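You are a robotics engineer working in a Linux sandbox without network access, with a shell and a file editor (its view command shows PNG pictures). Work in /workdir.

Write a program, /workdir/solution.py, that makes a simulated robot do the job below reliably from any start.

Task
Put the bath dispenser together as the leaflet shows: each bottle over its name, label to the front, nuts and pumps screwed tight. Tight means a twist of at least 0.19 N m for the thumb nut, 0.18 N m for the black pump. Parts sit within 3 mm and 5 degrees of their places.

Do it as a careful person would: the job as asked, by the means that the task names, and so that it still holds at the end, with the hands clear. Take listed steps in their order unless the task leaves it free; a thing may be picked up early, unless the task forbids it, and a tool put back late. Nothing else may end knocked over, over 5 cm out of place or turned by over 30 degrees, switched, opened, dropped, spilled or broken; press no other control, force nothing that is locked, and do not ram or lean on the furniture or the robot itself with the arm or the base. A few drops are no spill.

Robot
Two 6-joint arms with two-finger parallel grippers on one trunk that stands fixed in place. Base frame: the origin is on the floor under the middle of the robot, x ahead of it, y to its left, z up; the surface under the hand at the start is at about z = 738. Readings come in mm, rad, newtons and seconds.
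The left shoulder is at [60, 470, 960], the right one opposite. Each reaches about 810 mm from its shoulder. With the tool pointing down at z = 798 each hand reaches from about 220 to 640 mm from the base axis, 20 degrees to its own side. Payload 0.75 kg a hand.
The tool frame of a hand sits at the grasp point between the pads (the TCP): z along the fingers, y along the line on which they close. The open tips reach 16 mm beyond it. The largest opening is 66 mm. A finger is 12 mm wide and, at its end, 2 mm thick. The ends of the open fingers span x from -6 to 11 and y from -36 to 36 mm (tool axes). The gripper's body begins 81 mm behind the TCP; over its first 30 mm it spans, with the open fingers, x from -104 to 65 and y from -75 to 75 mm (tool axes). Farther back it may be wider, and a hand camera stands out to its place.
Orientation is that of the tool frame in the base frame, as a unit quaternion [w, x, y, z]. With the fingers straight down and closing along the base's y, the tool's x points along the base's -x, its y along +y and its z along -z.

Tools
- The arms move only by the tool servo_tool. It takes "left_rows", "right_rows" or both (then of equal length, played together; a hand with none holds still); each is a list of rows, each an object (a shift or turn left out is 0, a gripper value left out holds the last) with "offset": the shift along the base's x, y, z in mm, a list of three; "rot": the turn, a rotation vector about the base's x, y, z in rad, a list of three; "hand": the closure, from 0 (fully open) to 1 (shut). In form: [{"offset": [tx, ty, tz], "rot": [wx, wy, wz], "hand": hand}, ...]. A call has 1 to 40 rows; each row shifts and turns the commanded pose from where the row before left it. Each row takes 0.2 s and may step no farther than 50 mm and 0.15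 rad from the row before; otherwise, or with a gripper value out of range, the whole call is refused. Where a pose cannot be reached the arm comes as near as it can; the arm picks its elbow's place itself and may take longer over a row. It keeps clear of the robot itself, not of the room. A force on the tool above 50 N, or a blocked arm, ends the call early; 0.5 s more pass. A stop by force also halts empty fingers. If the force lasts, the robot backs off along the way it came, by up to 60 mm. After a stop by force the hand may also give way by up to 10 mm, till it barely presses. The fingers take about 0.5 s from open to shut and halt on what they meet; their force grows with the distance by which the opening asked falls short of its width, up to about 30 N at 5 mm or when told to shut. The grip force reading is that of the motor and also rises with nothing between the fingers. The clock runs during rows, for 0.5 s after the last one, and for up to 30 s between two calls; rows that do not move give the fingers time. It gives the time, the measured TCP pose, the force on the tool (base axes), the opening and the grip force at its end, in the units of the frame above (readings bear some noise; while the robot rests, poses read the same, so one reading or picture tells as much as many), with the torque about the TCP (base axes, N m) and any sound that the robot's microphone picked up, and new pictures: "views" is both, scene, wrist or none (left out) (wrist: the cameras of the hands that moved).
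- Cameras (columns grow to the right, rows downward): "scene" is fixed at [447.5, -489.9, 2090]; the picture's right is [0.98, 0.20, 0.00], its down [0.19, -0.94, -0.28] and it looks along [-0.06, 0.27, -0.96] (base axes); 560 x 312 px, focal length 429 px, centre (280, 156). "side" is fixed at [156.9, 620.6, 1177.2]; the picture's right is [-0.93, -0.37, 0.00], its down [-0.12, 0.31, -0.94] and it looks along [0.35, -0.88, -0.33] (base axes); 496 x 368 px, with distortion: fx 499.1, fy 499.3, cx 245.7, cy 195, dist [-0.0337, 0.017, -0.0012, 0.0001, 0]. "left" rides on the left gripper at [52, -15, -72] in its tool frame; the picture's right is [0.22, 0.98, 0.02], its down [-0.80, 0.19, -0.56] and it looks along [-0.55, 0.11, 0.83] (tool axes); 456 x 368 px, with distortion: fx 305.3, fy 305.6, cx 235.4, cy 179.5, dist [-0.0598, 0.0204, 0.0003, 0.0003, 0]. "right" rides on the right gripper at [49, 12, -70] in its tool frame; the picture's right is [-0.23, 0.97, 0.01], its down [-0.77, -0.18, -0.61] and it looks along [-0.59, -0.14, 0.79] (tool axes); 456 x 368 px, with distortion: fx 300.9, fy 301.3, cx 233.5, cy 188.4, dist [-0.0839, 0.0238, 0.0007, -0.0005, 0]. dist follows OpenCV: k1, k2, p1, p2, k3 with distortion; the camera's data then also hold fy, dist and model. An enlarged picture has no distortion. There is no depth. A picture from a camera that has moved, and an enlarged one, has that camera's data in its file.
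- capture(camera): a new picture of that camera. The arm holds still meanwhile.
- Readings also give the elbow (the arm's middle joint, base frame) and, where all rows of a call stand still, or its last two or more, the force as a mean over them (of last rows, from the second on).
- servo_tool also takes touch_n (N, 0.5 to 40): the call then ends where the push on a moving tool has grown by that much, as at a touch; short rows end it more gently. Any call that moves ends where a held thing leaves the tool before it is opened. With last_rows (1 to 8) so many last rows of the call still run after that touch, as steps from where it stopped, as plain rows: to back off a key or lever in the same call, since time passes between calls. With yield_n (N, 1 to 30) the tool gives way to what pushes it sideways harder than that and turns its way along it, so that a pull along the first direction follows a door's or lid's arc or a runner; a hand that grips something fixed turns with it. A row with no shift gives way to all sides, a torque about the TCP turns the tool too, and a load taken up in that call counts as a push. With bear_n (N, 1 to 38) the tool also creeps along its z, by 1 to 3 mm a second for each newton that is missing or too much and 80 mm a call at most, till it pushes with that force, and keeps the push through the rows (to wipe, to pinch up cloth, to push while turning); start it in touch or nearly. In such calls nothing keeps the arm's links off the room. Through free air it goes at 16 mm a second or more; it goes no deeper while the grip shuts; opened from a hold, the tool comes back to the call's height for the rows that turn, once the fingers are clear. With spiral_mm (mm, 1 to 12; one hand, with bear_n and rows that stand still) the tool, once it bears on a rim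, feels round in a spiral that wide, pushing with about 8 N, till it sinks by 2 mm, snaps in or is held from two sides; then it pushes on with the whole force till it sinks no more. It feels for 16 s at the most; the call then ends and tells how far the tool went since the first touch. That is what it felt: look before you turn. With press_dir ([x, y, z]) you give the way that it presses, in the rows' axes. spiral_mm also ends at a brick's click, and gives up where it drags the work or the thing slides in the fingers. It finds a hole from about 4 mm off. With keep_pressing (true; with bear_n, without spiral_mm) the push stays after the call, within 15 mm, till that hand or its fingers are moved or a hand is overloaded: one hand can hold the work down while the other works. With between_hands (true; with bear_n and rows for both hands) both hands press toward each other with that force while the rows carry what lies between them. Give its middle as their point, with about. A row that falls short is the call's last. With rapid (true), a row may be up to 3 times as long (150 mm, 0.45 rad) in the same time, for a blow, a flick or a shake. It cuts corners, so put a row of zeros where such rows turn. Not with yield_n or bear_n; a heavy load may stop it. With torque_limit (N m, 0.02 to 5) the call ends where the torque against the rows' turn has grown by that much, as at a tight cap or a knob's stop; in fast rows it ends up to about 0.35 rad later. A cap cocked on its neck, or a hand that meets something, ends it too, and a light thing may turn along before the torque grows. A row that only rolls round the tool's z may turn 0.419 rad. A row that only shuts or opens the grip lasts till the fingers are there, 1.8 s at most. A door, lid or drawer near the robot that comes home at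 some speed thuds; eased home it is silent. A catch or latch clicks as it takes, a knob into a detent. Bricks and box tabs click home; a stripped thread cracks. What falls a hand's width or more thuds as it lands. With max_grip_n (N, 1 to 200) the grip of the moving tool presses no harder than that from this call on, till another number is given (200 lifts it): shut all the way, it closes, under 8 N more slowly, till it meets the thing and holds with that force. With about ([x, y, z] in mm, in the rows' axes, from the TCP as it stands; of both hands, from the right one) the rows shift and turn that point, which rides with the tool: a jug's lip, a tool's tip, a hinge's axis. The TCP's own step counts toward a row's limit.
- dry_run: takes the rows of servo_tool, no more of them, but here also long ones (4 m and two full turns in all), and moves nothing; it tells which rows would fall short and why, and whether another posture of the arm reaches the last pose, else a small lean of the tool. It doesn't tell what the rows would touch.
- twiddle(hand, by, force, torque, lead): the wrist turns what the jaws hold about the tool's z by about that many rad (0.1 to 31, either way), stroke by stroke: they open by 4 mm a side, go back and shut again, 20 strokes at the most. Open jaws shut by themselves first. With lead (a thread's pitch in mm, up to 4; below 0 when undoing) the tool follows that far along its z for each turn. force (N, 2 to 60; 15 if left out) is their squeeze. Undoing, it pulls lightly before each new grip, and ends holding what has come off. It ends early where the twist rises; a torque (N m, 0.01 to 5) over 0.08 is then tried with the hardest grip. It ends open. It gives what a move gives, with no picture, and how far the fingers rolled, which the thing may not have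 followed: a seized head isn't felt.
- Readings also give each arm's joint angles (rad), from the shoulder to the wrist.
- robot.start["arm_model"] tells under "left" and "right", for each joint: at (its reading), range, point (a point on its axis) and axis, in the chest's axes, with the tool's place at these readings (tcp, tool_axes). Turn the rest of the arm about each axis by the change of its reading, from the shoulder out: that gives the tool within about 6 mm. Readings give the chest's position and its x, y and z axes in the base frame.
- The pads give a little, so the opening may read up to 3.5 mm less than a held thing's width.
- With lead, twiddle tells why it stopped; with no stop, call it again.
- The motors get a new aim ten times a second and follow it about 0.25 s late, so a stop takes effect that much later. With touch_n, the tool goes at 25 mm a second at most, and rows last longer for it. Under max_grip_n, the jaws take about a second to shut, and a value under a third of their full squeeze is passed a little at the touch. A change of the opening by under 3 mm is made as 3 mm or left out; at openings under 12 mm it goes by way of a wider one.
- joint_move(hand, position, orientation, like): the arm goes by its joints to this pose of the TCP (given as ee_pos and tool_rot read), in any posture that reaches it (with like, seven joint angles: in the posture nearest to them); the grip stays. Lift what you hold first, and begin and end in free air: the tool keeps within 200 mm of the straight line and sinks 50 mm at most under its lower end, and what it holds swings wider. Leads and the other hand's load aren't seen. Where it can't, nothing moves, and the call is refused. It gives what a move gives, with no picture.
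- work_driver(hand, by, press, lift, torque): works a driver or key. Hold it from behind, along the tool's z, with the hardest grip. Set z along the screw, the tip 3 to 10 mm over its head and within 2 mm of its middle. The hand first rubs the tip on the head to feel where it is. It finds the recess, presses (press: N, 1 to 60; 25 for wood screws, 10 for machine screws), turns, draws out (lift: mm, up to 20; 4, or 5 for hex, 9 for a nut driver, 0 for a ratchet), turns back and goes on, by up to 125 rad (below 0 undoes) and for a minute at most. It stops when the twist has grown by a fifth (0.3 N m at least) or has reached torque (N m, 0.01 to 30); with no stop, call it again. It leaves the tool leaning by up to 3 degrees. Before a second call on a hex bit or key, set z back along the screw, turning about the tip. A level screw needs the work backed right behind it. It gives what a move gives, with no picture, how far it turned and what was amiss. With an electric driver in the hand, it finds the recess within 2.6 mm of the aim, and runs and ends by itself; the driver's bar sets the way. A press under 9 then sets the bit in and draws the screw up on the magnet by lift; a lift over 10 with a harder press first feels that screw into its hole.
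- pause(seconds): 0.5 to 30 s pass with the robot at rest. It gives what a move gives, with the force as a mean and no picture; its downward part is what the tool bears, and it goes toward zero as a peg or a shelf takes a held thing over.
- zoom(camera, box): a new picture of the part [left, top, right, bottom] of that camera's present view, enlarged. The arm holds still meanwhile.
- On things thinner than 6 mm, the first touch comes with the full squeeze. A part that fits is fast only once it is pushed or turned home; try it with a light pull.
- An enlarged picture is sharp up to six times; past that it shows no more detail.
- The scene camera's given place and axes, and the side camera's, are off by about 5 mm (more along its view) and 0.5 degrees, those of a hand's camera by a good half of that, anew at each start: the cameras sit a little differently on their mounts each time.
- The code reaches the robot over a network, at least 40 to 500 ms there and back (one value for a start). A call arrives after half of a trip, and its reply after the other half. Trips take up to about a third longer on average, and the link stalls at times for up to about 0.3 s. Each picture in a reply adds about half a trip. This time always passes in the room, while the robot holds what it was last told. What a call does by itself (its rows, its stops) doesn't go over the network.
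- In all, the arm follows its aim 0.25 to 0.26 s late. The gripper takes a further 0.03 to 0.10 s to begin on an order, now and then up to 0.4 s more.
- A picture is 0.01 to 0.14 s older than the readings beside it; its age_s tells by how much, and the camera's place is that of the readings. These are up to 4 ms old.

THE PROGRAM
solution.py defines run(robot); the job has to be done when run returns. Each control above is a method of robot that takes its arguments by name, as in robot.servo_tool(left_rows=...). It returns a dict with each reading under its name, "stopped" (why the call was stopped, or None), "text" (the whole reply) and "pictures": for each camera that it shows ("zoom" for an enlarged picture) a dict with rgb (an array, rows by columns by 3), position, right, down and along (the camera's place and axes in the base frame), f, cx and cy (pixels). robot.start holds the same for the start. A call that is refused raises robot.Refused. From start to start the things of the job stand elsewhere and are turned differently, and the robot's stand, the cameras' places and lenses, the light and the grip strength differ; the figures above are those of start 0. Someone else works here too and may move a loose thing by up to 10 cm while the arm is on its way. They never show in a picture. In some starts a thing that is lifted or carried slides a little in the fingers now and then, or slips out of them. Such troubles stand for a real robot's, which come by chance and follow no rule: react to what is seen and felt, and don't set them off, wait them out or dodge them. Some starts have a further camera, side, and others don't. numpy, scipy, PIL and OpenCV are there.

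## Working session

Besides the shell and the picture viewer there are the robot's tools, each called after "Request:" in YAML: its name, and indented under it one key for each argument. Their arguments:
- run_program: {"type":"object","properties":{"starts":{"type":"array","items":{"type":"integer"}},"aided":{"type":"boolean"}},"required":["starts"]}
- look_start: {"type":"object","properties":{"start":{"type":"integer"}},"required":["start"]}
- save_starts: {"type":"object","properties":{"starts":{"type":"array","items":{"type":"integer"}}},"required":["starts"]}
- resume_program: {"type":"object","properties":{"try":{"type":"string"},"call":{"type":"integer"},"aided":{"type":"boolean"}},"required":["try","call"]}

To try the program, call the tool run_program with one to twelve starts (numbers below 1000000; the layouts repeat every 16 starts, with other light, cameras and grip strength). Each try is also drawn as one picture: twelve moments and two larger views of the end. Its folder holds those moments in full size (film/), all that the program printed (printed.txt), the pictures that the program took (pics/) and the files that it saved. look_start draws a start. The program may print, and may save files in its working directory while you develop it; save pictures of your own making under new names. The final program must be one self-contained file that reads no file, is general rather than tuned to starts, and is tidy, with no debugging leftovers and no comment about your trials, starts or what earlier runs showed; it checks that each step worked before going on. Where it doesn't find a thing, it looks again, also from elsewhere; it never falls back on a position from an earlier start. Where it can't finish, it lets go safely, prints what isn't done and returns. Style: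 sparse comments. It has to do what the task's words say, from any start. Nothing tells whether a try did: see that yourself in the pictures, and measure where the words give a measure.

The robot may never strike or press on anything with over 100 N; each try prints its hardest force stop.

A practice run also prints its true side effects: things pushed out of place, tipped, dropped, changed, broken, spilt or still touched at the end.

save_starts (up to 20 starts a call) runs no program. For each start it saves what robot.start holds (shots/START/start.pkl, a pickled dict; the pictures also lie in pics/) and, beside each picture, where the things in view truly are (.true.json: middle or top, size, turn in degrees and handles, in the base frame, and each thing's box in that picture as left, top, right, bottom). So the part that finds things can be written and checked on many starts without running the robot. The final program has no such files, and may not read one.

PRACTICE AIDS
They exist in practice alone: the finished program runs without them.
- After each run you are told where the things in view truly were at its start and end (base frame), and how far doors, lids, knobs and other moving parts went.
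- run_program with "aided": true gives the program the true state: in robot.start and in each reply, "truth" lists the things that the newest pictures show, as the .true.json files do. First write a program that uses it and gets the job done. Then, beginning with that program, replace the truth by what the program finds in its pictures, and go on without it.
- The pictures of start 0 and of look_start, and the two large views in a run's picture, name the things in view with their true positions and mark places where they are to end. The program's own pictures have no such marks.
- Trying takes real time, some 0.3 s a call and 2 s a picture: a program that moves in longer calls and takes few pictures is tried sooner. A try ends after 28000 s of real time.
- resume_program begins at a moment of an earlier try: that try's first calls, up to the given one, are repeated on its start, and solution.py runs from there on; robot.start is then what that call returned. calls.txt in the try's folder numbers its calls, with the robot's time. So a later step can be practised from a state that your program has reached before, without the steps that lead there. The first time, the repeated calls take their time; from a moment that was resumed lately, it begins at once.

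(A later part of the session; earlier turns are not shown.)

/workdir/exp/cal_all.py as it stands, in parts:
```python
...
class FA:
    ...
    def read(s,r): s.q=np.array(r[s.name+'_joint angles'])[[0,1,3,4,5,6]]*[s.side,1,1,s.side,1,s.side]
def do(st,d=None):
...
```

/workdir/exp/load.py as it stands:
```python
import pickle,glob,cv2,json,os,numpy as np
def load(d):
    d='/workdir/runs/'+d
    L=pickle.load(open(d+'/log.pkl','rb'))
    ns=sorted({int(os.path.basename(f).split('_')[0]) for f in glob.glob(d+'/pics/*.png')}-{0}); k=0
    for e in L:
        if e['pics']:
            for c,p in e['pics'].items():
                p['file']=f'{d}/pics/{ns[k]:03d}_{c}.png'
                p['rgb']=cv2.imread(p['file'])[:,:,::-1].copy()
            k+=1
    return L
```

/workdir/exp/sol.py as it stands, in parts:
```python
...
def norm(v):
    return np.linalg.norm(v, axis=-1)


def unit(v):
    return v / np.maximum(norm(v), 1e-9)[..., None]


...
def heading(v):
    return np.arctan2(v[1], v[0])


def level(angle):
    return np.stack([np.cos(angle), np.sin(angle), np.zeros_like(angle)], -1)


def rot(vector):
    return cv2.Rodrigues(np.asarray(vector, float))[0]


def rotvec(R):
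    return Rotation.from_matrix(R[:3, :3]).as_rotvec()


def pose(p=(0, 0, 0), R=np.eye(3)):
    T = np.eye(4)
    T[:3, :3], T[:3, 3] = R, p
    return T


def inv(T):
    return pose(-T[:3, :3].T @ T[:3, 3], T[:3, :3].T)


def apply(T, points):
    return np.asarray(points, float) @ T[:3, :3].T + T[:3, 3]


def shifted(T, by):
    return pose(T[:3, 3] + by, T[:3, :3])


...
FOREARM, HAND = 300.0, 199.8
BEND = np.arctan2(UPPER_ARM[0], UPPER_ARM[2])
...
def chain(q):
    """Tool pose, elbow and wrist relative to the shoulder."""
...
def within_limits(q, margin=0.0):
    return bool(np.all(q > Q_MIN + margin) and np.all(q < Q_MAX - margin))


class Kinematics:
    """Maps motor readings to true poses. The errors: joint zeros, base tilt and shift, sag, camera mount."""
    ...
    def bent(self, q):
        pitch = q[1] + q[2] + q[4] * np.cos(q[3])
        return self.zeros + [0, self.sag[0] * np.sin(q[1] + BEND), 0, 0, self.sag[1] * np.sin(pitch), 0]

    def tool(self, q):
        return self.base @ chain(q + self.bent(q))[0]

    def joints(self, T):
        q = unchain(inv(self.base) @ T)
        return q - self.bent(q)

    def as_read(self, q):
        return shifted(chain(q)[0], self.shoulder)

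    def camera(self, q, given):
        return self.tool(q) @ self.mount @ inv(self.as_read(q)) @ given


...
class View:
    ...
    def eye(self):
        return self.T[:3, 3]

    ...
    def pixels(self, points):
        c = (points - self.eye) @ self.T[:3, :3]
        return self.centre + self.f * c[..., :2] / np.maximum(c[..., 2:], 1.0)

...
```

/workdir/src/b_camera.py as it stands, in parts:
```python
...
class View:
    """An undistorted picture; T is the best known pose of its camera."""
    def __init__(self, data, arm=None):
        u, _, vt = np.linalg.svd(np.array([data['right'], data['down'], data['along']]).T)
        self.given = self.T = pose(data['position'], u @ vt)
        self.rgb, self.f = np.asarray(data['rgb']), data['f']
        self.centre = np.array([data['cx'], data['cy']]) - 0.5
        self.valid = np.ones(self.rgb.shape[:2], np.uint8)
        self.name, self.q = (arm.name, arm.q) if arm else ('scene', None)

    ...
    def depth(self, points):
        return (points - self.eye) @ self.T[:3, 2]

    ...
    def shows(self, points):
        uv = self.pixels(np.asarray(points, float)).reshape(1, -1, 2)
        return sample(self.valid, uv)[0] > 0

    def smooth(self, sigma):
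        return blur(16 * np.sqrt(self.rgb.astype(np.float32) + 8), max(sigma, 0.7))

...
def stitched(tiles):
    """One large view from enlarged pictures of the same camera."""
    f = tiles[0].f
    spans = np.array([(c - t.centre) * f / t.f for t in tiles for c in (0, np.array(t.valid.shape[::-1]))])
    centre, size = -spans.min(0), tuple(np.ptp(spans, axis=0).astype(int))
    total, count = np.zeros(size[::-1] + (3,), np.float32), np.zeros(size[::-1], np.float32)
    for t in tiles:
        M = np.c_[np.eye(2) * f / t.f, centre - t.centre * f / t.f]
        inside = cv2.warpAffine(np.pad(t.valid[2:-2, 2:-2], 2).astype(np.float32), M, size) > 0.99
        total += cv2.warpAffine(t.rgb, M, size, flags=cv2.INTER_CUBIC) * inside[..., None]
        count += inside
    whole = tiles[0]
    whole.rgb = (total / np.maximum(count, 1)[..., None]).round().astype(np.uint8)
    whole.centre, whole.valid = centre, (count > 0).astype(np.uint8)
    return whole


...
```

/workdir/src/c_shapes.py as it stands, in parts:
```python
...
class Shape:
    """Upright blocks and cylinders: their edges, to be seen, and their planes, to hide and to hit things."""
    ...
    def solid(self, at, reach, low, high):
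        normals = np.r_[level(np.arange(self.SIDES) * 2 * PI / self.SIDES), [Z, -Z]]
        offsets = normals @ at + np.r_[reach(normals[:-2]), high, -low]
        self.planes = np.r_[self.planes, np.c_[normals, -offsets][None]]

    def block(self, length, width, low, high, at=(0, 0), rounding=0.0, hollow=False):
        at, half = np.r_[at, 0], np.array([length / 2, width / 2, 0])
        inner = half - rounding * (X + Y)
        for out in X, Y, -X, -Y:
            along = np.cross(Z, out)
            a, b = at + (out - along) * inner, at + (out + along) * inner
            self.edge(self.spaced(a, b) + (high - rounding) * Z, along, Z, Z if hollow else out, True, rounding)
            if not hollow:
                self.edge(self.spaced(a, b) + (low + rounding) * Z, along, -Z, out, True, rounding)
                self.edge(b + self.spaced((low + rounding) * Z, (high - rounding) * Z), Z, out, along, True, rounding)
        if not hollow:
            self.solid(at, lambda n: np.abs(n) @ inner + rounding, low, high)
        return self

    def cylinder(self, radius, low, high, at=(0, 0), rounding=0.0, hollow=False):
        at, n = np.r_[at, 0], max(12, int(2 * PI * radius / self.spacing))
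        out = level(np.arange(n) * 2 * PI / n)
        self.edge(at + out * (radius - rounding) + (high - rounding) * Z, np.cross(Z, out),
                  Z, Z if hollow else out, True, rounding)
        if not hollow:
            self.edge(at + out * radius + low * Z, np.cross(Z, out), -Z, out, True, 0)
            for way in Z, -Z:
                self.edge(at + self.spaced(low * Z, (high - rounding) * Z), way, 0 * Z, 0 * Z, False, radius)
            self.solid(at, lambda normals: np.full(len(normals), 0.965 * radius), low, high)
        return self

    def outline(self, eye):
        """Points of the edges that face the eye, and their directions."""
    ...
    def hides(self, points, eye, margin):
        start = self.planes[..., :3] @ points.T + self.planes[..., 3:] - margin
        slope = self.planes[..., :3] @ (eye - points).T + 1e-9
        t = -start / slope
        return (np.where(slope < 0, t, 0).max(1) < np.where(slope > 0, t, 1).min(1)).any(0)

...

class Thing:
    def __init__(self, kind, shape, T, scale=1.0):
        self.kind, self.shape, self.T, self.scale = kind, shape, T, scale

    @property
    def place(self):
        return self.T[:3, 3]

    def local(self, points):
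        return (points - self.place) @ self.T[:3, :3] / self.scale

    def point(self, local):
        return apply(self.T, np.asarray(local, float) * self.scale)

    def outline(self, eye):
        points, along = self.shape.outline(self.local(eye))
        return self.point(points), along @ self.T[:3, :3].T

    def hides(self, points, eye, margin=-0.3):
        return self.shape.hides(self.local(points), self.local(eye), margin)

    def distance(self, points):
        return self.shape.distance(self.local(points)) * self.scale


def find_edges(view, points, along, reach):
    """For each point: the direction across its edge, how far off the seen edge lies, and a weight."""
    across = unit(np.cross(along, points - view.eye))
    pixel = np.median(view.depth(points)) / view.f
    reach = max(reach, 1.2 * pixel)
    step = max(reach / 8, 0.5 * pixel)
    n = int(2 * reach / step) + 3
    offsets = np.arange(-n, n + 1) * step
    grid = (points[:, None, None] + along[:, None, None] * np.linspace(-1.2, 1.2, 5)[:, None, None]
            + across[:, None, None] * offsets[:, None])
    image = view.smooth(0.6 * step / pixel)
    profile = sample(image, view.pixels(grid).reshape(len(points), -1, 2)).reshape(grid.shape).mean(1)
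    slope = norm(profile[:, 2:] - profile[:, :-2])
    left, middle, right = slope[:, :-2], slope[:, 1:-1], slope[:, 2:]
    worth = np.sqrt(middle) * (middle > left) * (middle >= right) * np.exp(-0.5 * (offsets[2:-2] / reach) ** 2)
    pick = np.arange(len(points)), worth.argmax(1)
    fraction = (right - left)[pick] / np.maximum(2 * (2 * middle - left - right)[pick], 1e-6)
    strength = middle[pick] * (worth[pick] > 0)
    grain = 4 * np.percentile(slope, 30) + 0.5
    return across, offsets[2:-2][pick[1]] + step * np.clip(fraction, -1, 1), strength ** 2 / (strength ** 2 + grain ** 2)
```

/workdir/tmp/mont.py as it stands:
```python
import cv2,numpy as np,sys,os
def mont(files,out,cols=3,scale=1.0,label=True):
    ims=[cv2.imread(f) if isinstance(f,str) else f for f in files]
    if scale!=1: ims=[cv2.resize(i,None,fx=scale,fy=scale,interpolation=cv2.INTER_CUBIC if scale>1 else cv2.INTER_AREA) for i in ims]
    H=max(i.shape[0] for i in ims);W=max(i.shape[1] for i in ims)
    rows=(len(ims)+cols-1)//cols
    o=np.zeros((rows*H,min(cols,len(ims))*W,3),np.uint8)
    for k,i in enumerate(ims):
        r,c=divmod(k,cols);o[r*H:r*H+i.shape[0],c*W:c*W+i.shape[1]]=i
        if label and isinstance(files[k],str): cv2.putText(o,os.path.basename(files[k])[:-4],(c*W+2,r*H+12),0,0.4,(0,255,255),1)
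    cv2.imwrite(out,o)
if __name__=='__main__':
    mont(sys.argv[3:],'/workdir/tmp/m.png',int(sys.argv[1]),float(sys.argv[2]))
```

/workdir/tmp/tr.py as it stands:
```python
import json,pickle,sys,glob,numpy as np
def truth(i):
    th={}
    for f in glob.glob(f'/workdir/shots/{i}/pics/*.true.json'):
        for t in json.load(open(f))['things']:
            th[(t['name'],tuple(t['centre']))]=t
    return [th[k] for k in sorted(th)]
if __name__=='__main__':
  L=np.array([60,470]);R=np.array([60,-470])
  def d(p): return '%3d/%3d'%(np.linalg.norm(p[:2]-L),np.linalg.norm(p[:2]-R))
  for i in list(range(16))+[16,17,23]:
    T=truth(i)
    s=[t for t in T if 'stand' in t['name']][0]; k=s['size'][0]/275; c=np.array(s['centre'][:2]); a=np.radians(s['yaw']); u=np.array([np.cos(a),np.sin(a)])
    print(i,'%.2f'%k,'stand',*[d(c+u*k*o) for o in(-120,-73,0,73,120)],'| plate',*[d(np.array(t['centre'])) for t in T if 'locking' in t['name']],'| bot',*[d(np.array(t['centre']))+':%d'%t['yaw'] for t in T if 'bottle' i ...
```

```bash
cd /workdir && cat > /tmp/x.py <<'E'
import sys; sys.path[:0]=['/workdir/exp','/workdir/tmp']
from cal_all import *
from mont import mont
sh=np.array([60,-470,960.])
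def refine(r):
    q0=np.array(r['right_joint angles'])[[0,1,3,4,5,6]]; c=np.array(r['chest position'])-[0,0,960]
    f=lambda q: np.r_[(chain(q)[0][:3,3]+sh+c-r['right_ee_pos'])/0.05,(chain(q)[1]+sh+c-r['right_elbow'])/0.05,(q-q0)/0.0003]
    J=np.array([f(q0+e)-f(q0) for e in np.eye(6)*1e-5]).T/1e-5
    q=q0-np.linalg.lstsq(J,f(q0),rcond=None)[0]
    return q,f(q)
L=pickle.load(open('runs/012_start0/log.pkl','rb'))
for tag in('tan0','tan0.02','rad0','z0','z0.02'):
    Q=np.array([refine(e['r'])[0] for e in L if e['tag']==tag]); print(tag); print((np.diff(Q,axis=0)*1000).round(1).T[[0] if 'tan' in tag else [1,2,4]])
print(refine(L[-1]['r'])[1])
L=pickle.load(open('runs/012_start1/log.pkl','rb'))
for tag in('j2','j4'):
    Q=np.array([refine(e['r'])[0] for e in L if e['tag']==tag]); print(tag); print((np.diff(Q,axis=0)*1000).round(0).astype(int).T); print(np.diff([e['r']['t'] for e in L if e['tag']==tag]))
d=do(3,'012_start3'); pickle.dump(d,open('/workdir/tmp/hand.pkl','wb'))
E
python3 /tmp/x.py
```

```text
tan0
[[0.  0.  0.  1.6 0.  0.  2.9 0.  0.  0.  0.8 0.  1.3 0.  0.  0.  0.  2.1 2.2 0. ]]
tan0.02
[[0.  2.5 0.  0.2 1.1 0.1 1.3 0.2 0.2 0.4 0.3 0.2 2.6 0.3 1.1 0.  0.5 0.3 0.5 0. ]]
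rad0
[[ 0.   0.   4.7  0.   0.   0.   4.7  0.   0.   0.   4.7  0.   0.   3.7  0.   0.   6.   0.   0.  -0.1]
 [ 0.   0.  -8.4  0.   0.   0.  -8.2  0.   0.   0.  -7.8  0.   0.  -7.3  0.   0.  -9.9  0.   0.   5.2]
 [ 0.   0.   3.4  0.   0.   0.   3.3  0.   0.   0.   3.9  0.   0.   2.6  0.   0.   5.6  0.   0.  -1.6]]
z0
[[-0.1  0.  -0.1  0.   0.   0.1  0.   0.   0.  -0.2  0.   0.   0.   0.   0.   0.1  0.   0.   0.   0. ]
 [-0.7  0.   0.1  0.   0.  -2.   0.   0.   0.  -7.5  0.   0.   0.   0.   0.  -0.2  0.   0.   0.   0. ]
 [ 1.6  0.   0.4  0.   0.   3.6  0.   0.   0.   3.9  0.   0.   0.   0.   0.   2.6  0.   0.   0.   0. ]]
z0.02
[[-0.  -0.   0.1 -0.2 -0.  -0.  -0.1 -0.   0.2 -0.1  0.   0.2  0.  -0.   0.  -0.1  0.2 -0.1  0.1 -0.1]
 [ 0.   0.  -0.  -3.5  0.1  0.   1.8  0.4 -2.1 -2.1 -0.1 -2.8 -0.  -0.2 -0.1  0.  -1.  -0.2 -0.3  0.3]
 [ 0.  -1.  -0.3  7.  -1.8  0.  -4.1  0.4  3.4  3.2 -0.1  3.7 -0.1 -0.1 -0.1  1.4  0.6  2.   1.3 -3.5]]
[ 1.78  0.97 -1.32  4.78  4.34  7.83  0.7   0.25  0.36  0.45  2.41  0.  ]
j2
[[ 0 -1  0  0  0  0  0  0  0  0  0  0 -1  0  0  0  0  0  0  0  0  0  0  0  0  0  0  0]
 [ 0  0  0  1  0  0  0  0  0  0  2  1  1  0  0  0  0  0  0  0  0  0  0  0  0  0  0  0]
 [ 0  6  0 -5  0 -4 -2 -3 -5  0 -3 -3 -6 -4  2 14 -3  0  5  0 12  7  0  0 -4  1  3  0]
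 [-4  3 -2  0  0  0  0  0  0  0  0  0  1  0  0  0  0  0  0  0  0  0  0  2  0  0  0  0]
 [ 0 -5  0  4  0 -1  0  0  2 -2  1 -1  3  2 -6 -4  2  1  0  0 -5 -2  0  0  6  1 -3  0]
 [ 5 -4 -1  0 -2  3  0  0  2  0 -2  0 -1  0  0  3 -2  0  0 -3  0  2 -4  5 -3  0  0  3]]
[1.2 1.2 1.2 1.2 1.2 1.2 1.2 1.3 1.2 1.2 1.2 1.2 1.2 1.2 1.3 1.2 1.2 1.2 1.2 1.2 1.2 1.3 1.2 1.2 1.2 1.2 1.2 1.2]
j4
[[ 0  0  0  0  0  0  0  0  0  0  0  0  0  0  0  0  0  0  0  0]
 [ 0  0  0  0  0  0  0  0  0  0  0  0  0  0  0  0  0  0  0  0]
 [ 3  0  0  0 -1 -8  0  4 -2 -3  1  1  2 -1 -1  6 -2 -3  0  0]
 [ 0  0  0  0  1  0 -1  0  0  0  0 -2  0  5  0  0  0  0 -1 -1]
 [-3  0  0  0  0  2 -5 -6  2  1  0  0  1  3  5 -8  6  0  2  3]
 [-4 -3  3 -1  1  4  0  0  0 -2 -2 -1  3 -2  4 -5 -2  5  0  0]]
[1.2 1.2 1.2 1.3 1.2 1.2 1.2 1.2 1.2 1.2 1.2 1.3 1.2 1.2 1.2 1.2 1.2 1.2 1.3 1.2]
3 ........................ table err 0.9 slack [0.51 0.52 0.52 0.48 0.71 0.72] max 2.0 |x| 3.4 3.8 2.9 t 9 0
```

```bash
cd /workdir
cat > /tmp/x.py <<'E'
exec(open('/workdir/tmp/g.py').read())
d=pickle.load(open('/workdir/tmp/hand.pkl','rb'))
L=pickle.load(open('runs/012_start3/log.pkl','rb')); a=FA('right'); qs=[]
for e in L:
    if 'left_ee_pos' in e['r']: a.read(e['r']); w=e['r']['right_grip_width']
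    if e['name']=='zoom' and e['tag']=='hand': qs.append((a.q,w))
H=[v for v in d['V'] if v.tag=='hand']; ims=[]
for i in(1,5,9,11,15,13):
    v=H[i]; T=d['arms']['right'].kin.tool(qs[i][0]); e=apply(inv(T),v.eye); print(i,qs[i][1],e)
    ax=Y if abs(e[0])>abs(e[1]) else X
    n=440; k=2; g=np.arange(n)/k-110; off=0*X if ax is Y else Y*np.sign(e[1])*qs[i][1]/2
    P=apply(T,g[None,:,None]*ax+(g[:,None,None]-80)*Z+off)
    im=cv2.remap(v.rgb,*v.pixels(P).astype(np.float32).transpose(2,0,1),cv2.INTER_CUBIC)[:,:,::-1]; im=(255*(im/255.)**.5).astype(np.uint8).copy()
    for u in range(-100,101,20):
        for z in range(-180,21,20): cv2.circle(im,((u+110)*k,(z+190)*k),1,(0,0,255) if u==0 or z==0 else (0,255,255),-1)
    ims.append(im)
mont(ims,'/workdir/tmp/m.png',3)
E
python3 /tmp/x.py
```

```text
1 65.9 [ 329.53  -38.64 -155.07]
5 65.9 [  41.18  333.73 -147.72]
9 65.9 [-334.44   45.75 -144.95]
11 25.9 [ 331.94  -43.89 -161.33]
15 25.9 [  47.74  333.87 -154.82]
13 25.9 [ 263.55  205.97 -158.39]
```

View /workdir/tmp/m.png

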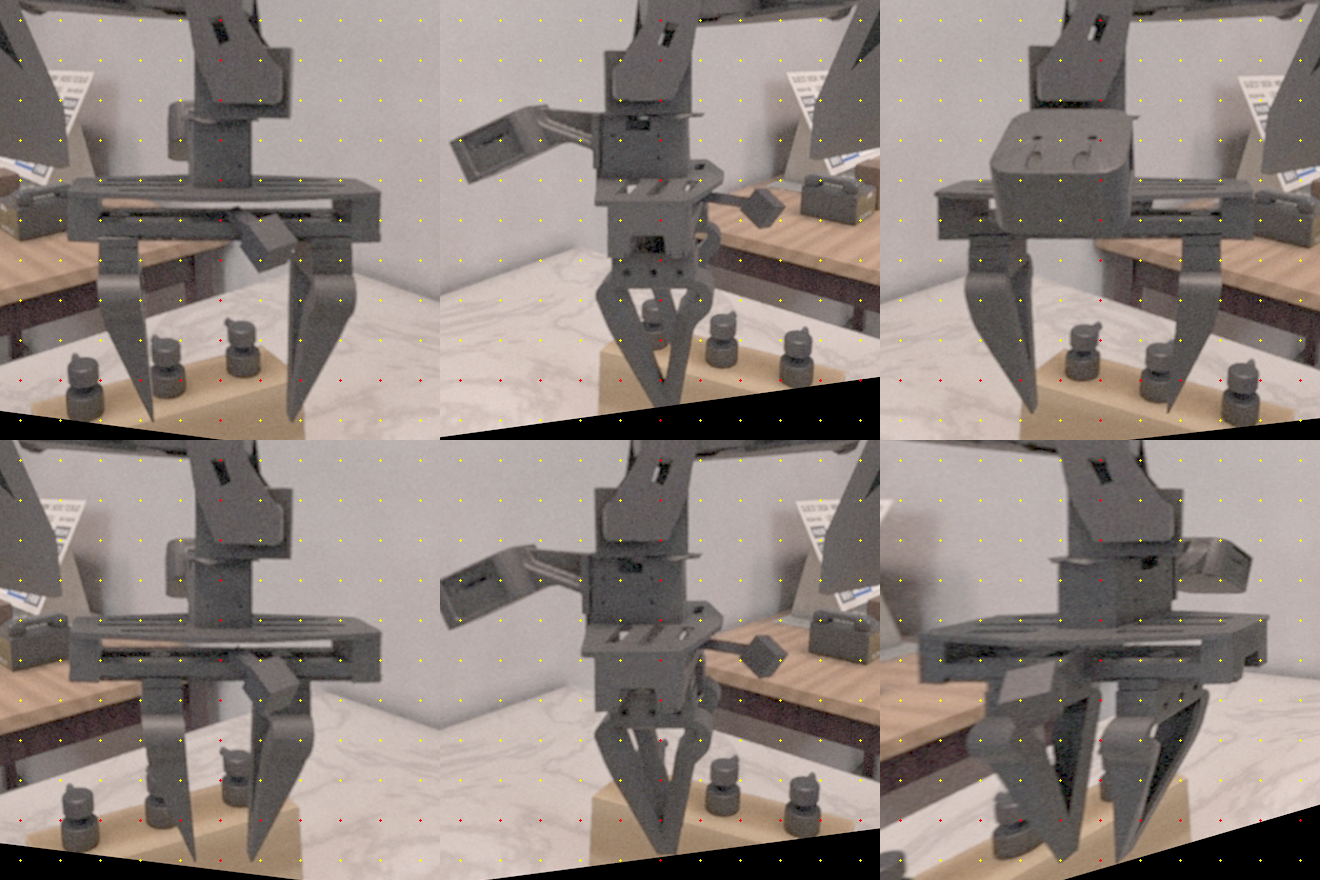

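```bash
cd /workdir && cat > /tmp/x.py <<'E'
exec(open('/workdir/tmp/g.py').read())
d=pickle.load(open('/workdir/tmp/hand.pkl','rb'))
F=np.array([[x,y,z] for z,xs,ys in((16,(-3,8),(0,2)),(-50,(-28,28),(6,31))) for x in xs for y in ys],float)
ims=[]
for dd in (d,D):
  vs=[v for v in dd['V'] if v.tag=='own']
  for v,w in zip([vs[0],vs[1],dd['V'][3]],(66,26,66)):
    T=dd['arms'][v.name].kin.tool(v.q); im=(255*(v.rgb[:,:,::-1]/255.)**.6).astype(np.uint8).copy()
    for s in(-1,1):
        uv=v.pixels(apply(T,(F+Y*w/2)*[1,s,1])); cv2.polylines(im,[cv2.convexHull(uv.round().astype(np.int32))],True,(0,0,255),1)
    cv2.circle(im,v.pixels(T[:3,3]).round().astype(int),2,(0,255,0),-1)
    ims.append(im)
mont(ims,'/workdir/tmp/m.png',3)
E
python3 /tmp/x.py
```

```text
(no output)
```

View /workdir/tmp/m.png

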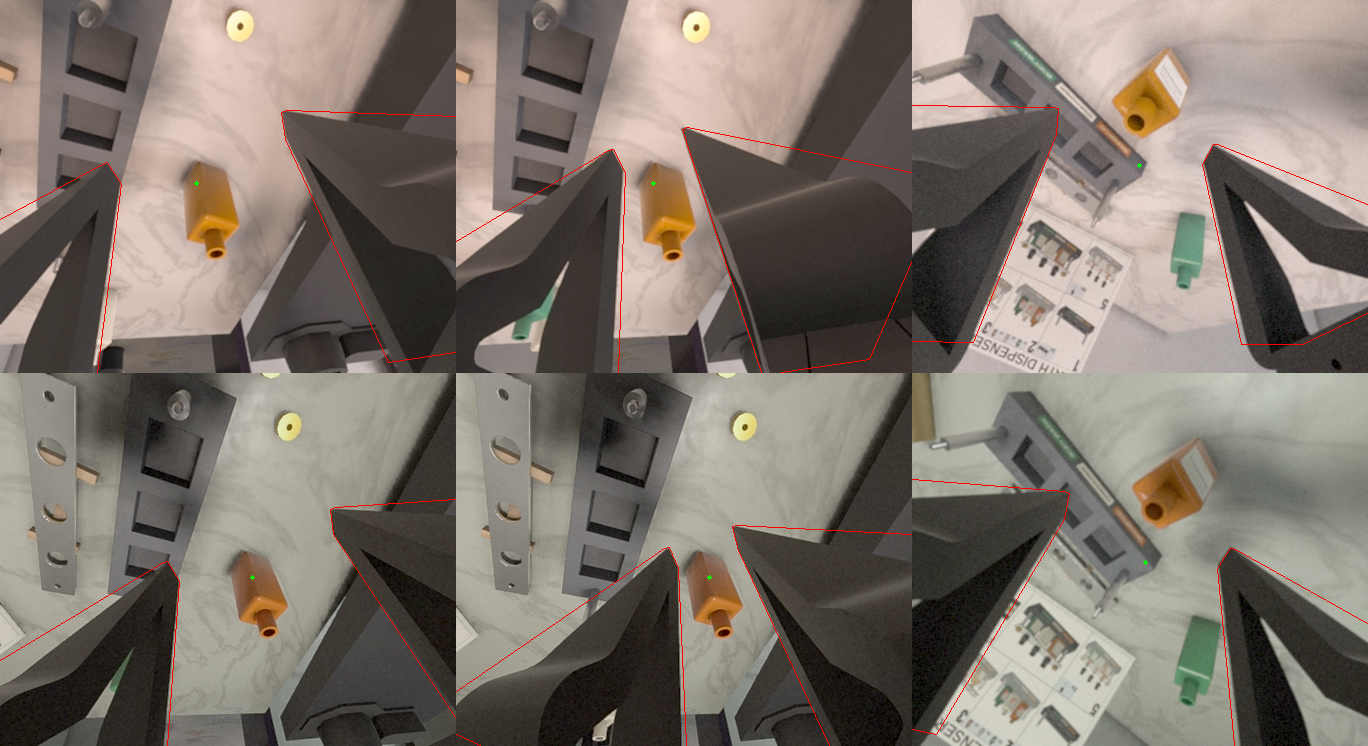

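```bash
cd /workdir && python3 - <<'E'
s=open('src/c_shapes.py').read()
s=s.replace("self.solid(at, lambda n: np.abs(n) @ inner + rounding, low, high)","self.solid(at, lambda n: np.abs(n) @ inner + 0.7 * rounding, low + 0.3 * rounding, high - 0.3 * rounding)")
s=s.replace("self.solid(at, lambda normals: np.full(len(normals), 0.965 * radius), low, high)","self.solid(at, lambda n: np.full(len(n), 0.965 * radius - 0.2 * rounding), low, high - 0.3 * rounding)")
s=s.replace('''class Thing:
    def __init__(self, kind, shape, T, scale=1.0):
        self.kind, self.shape, self.T, self.scale = kind, shape, T, scale
''','''# Proportions of the parts, which all share one scale. Fronts face local -y; a pump's spout points along local x.
PITCH, STUD_X = 72.0, 122.3
SLAB_TOP, FLOOR, POST_TOP, STUD_TOP = 40.0, 15.0, 121.0, 136.0
SHOULDER, NECK_TOP = 105.0, 133.0
PLATE_THICK, NUT_TOP, BLOCK_TOP, COLLAR_TOP, PUMP_TOP, TUBE = 5.0, 16.0, 105.0, 19.0, 41.5, 88.5


def make_shapes():
    stand, plate = Shape().block(280, 90, 0, SLAB_TOP), Shape().block(276.5, 44, 0, PLATE_THICK)
    for x in -PITCH, 0, PITCH:
        stand.block(52.4, 52.4, FLOOR, SLAB_TOP, (x, 0), hollow=True)
        plate.cylinder(13.5, 0, PLATE_THICK, (x, 0), hollow=True)
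    for x in -STUD_X, STUD_X:
        stand.cylinder(7, SLAB_TOP, POST_TOP, (x, 0)).cylinder(2.9, POST_TOP, STUD_TOP, (x, 0), rounding=0.8)
        plate.cylinder(4, 0, PLATE_THICK, (x, 0), hollow=True)
    return dict(
        stand=stand, plate=plate, block=Shape().block(230, 70, 0, BLOCK_TOP),
        bottle=Shape(2).block(50, 50, 0, SHOULDER, rounding=5).cylinder(11.6, SHOULDER, NECK_TOP)
        .cylinder(7.4, 0, NECK_TOP, hollow=True),
        nut=Shape(1.2).cylinder(12.7, 4.5, NUT_TOP).cylinder(7, 0, 4.5).cylinder(3.3, 0, NUT_TOP, hollow=True),
        pump=Shape(1.5).cylinder(16.1, 0, COLLAR_TOP, rounding=2.6).cylinder(13.4, 27.3, PUMP_TOP, rounding=3)
        .block(22, 7, 31, 38, (21, 0), rounding=3.4).cylinder(2.5, -TUBE, 0))


SHAPES = make_shapes()


class Thing:
    def __init__(self, kind, T, scale=1.0):
        self.kind, self.shape, self.T, self.scale = kind, SHAPES[kind], T, scale

    def at(self, T):
        return Thing(self.kind, T, self.scale)
''')
i=s.index('def find_edges'); fe=s[i:]; s=s[:i].rstrip()+'\n'
s+='''
    def surface(self):
        lines, rounding = self.shape.lines[::3], self.shape.marks[::3, 1:]
        return self.point(lines[:, 0] + unit(lines[:, 2] + lines[:, 3]) * rounding)
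'''
open('src/c_shapes.py','w').write(s)
open('src/d_vision.py','w').write('''# ---------------------------------------------------------------- fitting shapes to pictures

def seen_edges(view, thing, others):
    points, along = thing.outline(view.eye)
    keep = view.shows(points)
    for other in [thing] + others:
        if keep.any():
            keep[keep] = ~other.hides(points[keep], view.eye, -0.3 if other is thing else 0.8)
    return points[keep], along[keep]


'''+fe+'''

def fit(thing, views, others, spread, pivot=None, reaches=(3, 3, 2, 1.4, 1, 0.6, 0.4)):
    """Moves a thing onto its edges in the views; spread tells how freely it shifts, turns and grows
    in the pivot's frame. Returns the share of the edge points that were found, and their number."""
    pivot = pose(thing.place) if pivot is None else pivot
    held, scale, total = inv(pivot) @ thing.T, thing.scale, np.zeros(7)
    prior = np.diag(1 / np.maximum(spread, 1e-6) ** 2)
    for reach in reaches:
        rows = []
        for view in views:
            points, along = seen_edges(view, thing, others)
            if len(points) > 5:
                across, off, weight = find_edges(view, points, along, reach)
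                slopes = np.c_[across @ pivot[:3, :3], np.cross(points - pivot[:3, 3], across) @ pivot[:3, :3],
                               ((points - thing.place) * across).sum(1)]
                rows.append((slopes, off, weight))
        if not rows:
            return 0.0, 0
        slopes, off, weight = map(np.concatenate, zip(*rows))
        step = np.zeros(7)
        for _ in range(4):
            w = weight / (1 + (2 * (off - slopes @ step) / reach) ** 2) / max(reach, 0.6) ** 2
            step = np.linalg.solve(slopes.T @ (slopes * w[:, None]) + prior, slopes.T @ (w * off) - prior @ total)
        total += step
        thing.T, thing.scale = pivot @ pose(total[:3], rot(total[3:6])) @ held, scale * (1 + total[6])
    return float(np.mean(weight * (np.abs(off - slopes @ step) < 0.7))), len(off)
''')
E
cat > src/f_arm.py <<'E'
# ---------------------------------------------------------------- one arm

OPEN, TIP, PAD_X, REACH = 66.0, 16.0, 2.5, 596.0
FINGER = np.array([[x, y, z] for z, xs, ys in ((TIP, (-3, 2.5, 8), (0, 2)), (-50, (-28, 0, 28), (6, 31)))
                   for x in xs for y in ys])


def balls(xs, ys, zs, radius):
    return [[x, y, z, radius] for x in xs for y in ys for z in zs]


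HAND_BALLS = np.array(
    balls((-12, 15), np.linspace(-64, 64, 9), (-87,), 14) + balls((0,), (0,), range(-115, -221, -21), 33)
    + balls((-92,), (-12, 12), (-118,), 16) + balls((-70, -45), (-12, 12), (-128,), 16)
    + balls((42, 56), (-14, 0, 14), (-80,), 14))


def fingers(width, shares=(0, 1)):
    one = np.concatenate([FINGER[:6] + s * (FINGER[6:] - FINGER[:6]) for s in shares]) + Y * width / 2
    return np.array([one, one * (1, -1, 1)])


def between(a, b, share):
    return pose(a[:3, 3] + share * (b - a)[:3, 3], rot(share * rotvec(b @ inv(a))) @ a[:3, :3])


class Arm:
    """Moves by true poses, making up for the sag and the friction of the joints."""
    FRICTION = np.array([0.001, 0.012, 0.005, 0.002, 0.002, 0.002])

    def __init__(self, cell, name):
        self.cell, self.robot, self.name, self.side = cell, cell.robot, name, 1 if name == 'right' else -1
        start = self.robot.start
        self.kin = Kinematics(np.array([60, -470.0 * self.side, 960]))
        self.held = self.grip = None
        self.play = np.zeros(6)
        self.read(start)
        self.optics = start['pictures'][name]
        self.lens = inv(self.kin.as_read(self.q)) @ View(self.optics).given

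    def read(self, reply):
        angles = np.array(reply[self.name + '_joint angles'])
        self.q = angles[[0, 1, 3, 4, 5, 6]] * [self.side, 1, 1, self.side, 1, self.side]
        self.rounding = reply[self.name + '_ee_pos'] - self.kin.as_read(self.q)[:3, 3]
        self.width = reply[self.name + '_grip_width']
        self.force = np.array(reply[self.name + '_contact_force'])
        self.torque = np.array(reply[self.name + '_ft_torque'])
        if self.held:
            self.held.T = self.T @ self.grip

    @property
    def T(self):
        return shifted(self.kin.tool(self.q), self.rounding)

    def solve(self, T, margin=0.0):
        """Joint angles for a pose, or None."""
        if norm(T[:3, 3] - HAND * T[:3, 2] - self.kin.base[:3, 3]) > REACH - 50 * margin:
            return None
        q = self.kin.joints(T)
        return q if within_limits(q, margin) else None

    def pulled_in(self, T):
        wrist = T[:3, 3] - HAND * T[:3, 2] - self.kin.base[:3, 3]
        excess = norm(wrist[:2]) - np.sqrt(max((REACH - 0.01) ** 2 - wrist[2] ** 2, 0))
        return shifted(T, -level(heading(wrist)) * max(excess, 0))

    def body(self, q, width):
        """Balls (x, y, z, radius) that cover the fingers, the hand and the forearm."""
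        T, elbow, wrist = chain(q + self.kin.bent(q))
        pads = fingers(width, (0, 0.06, 0.13, 0.22, 0.33, 0.47, 0.62, 0.8, 1)).reshape(-1, 3)
        centres = np.r_[apply(T, np.r_[pads, HAND_BALLS[:, :3]]), np.linspace(wrist, elbow, 10)]
        return np.c_[apply(self.kin.base, centres), np.r_[np.zeros(len(pads)), HAND_BALLS[:, 3], np.full(10, 30)]]

    def aim(self, q):
        sag = [0, 0.015 * np.sin(q[1] + BEND) + 0.006, 0.008, 0, 0, 0]
        return self.kin.as_read(q - sag + self.play)

    def send(self, rows, **options):
        for first in range(0, len(rows), 40):
            reply = self.robot.servo_tool(**{self.name + '_rows': rows[first:first + 40]}, **options)
            for arm in self.cell.arms.values():
                arm.read(reply)
            if reply['stopped']:
                break
        return reply

    def follow(self, path, pace=1.0, **options):
        """Goes through a list of joint angles, gently at both ends; returns the last reply."""
        path = np.array([self.q] + list(path))
        poses = [self.kin.as_read(q) for q in path]
        run = np.cumsum([0] + [max(norm((b - a)[:3, 3]) / 32, norm(rotvec(b @ inv(a))) / 0.105, 1e-6)
                               for a, b in zip(poses, poses[1:])])
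        count = int(np.ceil(run[-1] / pace + min(run[-1] / pace, 2)))
        speeds = np.minimum(3, np.minimum(np.arange(count), np.arange(count)[::-1]) + 1)
        marks = np.cumsum(speeds) / speeds.sum() * run[-1]
        rows, last, aim = [], self.q, self.aim(self.q)
        for q in np.array([np.interp(marks, run, column) for column in path.T]).T:
            self.play = np.clip(self.play + 16 * (q - last), -self.FRICTION, self.FRICTION)
            before, aim, last = aim, self.aim(q), q
            shift, turn = (aim - before)[:3, 3], rotvec(aim @ inv(before))
            parts = int(max(norm(shift) / 49, norm(turn) / 0.148) / (3 if pace > 1 else 1)) + 1
            rows += [{'offset': (shift / parts).tolist(), 'rot': (turn / parts).tolist()}] * parts
        if pace > 1:
            options['rapid'] = True
        return self.send(rows, **options)

    def line(self, a, b):
        count = int(max(norm((b - a)[:3, 3]) / 10, norm(rotvec(b @ inv(a))) / 0.08)) + 1
        return [self.kin.joints(self.pulled_in(between(a, b, (i + 1) / count))) for i in range(count)]

    def slide(self, T, pace=0.4):
        return self.follow(self.line(self.T, T), pace)

    def settle(self, T, tolerance=1.0, points=((0, 0, TIP),), tries=6):
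        """Corrects until the given points of the tool are where T puts them."""
        for _ in range(tries):
            error = norm((apply(T, points) - apply(self.T, points)) * (1, 1, 0.6)).max()
            trace('settle %.1f' % error, (T - self.T)[:3, 3], (self.kin.joints(T) - self.q) * 1000)  #D
            if error < tolerance:
                return True
            self.slide(shifted(T, -self.rounding))
        return False

    def open(self, width=OPEN):
        return self.send([{'hand': float(np.clip(1 - width / OPEN, 0, 1))}])

    def picture(self, points=None, margin=12):
        """An undistorted picture, enlarged to the given points, with the fingers masked."""
        size = np.array(self.optics['rgb'].shape[1::-1], float)
        box = np.r_[0, 0, size]
        if points is not None:
            plain = View(self.optics)
            plain.T = self.T @ self.kin.mount @ self.lens
            box = plain.box_around(points, margin)
        view = View(self.robot.zoom(camera=self.name, box=box.tolist())['pictures']['zoom'], self)
        view.T = self.kin.camera(self.q, view.given)
        for finger in fingers(self.width - 2, (-0.015, 1)):
            view.cover(apply(self.T, finger))
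        return view
E
python3 - <<'E'
s=open('/workdir/src/b_camera.py').read()
s=s.replace('''    def smooth(self, sigma):''','''    def cover(self, points):
        cv2.fillConvexPoly(self.valid, cv2.convexHull(self.pixels(points).round().astype(np.int32)), 0)

    def box_around(self, points, margin):
        size = np.array(self.valid.shape[::-1], float)
        uv, pad = self.pixels(points), margin * self.f / np.maximum(self.depth(points), 60)[:, None]
        low, high = np.clip((uv - pad).min(0), 0, size), np.clip((uv + pad).max(0), 0, size)
        part = size * np.clip(((high - low) / size).max(), 1 / 6, 1)
        corner = np.clip((low + high - part) / 2, 0, size - part)
        return np.r_[corner, np.minimum(corner + part, size)]

    def smooth(self, sigma):''')
s=s.replace("self.valid = np.ones(self.rgb.shape[:2], np.uint8)","self.valid = np.pad(np.ones(np.array(self.rgb.shape[:2]) - 4, np.uint8), 2)")
s=s.replace("np.pad(t.valid[2:-2, 2:-2], 2).astype","t.valid.astype")
open('/workdir/src/b_camera.py','w').write(s)
E
python3 -c "
import pickle; s=pickle.load(open('/workdir/shots/3/start.pkl','rb')); print(s['arm_model']['right']); print(s.keys())"
```

```text
{'at': [0.67108, -0.03613, 0.0, 1.62351, -0.0014, 1.57045, 0.66864], 'range': [[-3.05433, 3.05433], [-1.81514, 1.22173], [0.0, 0.0], [0.03491, 3.10669], [-3.05433, 3.05433], [-1.8326, 2.19911], [-3.05433, 3.05433]], 'point': [[60.0, -470.0, -48.1], [60.0, -470.0, 0.0], [60.0, -470.0, 0.0], [98.1, -439.7, 302.0], [254.7, -315.4, 298.6], [333.0, -253.2, 297.0], [331.8, -254.4, 192.2]], 'axis': [[0.0, 0.0, 1.0], [-0.6218, 0.7831, 0.0], [0.0, 0.0, 0.0], [-0.6218, 0.7831, 0.0], [0.783, 0.6218, -0.0166], [-0.6219, 0.7831, -0.0014], [-0.0119, -0.0112, -0.9999]], 'slides': [False, False, False, False, False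, False, False], 'tcp': [330.7, -255.4, 97.2], 'tool_axes': [[-0.9999, -0.0016, 0.0111], [-0.0017, 0.9999, -0.0112], [-0.0111, -0.0112, -0.9999]]}
dict_keys(['stopped', 'text', 't', 'left_ee_pos', 'left_tool_rot', 'left_contact_force', 'left_ft_torque', 'left_grip_width', 'left_grasp_force', 'left_joint angles', 'left_elbow', 'right_ee_pos', 'right_tool_rot', 'right_contact_force', 'right_ft_torque', 'right_grip_width', 'right_grasp_force', 'right_joint angles', 'right_elbow', 'chest position', 'chest axes', 'pictures', 'arm_model'])
```

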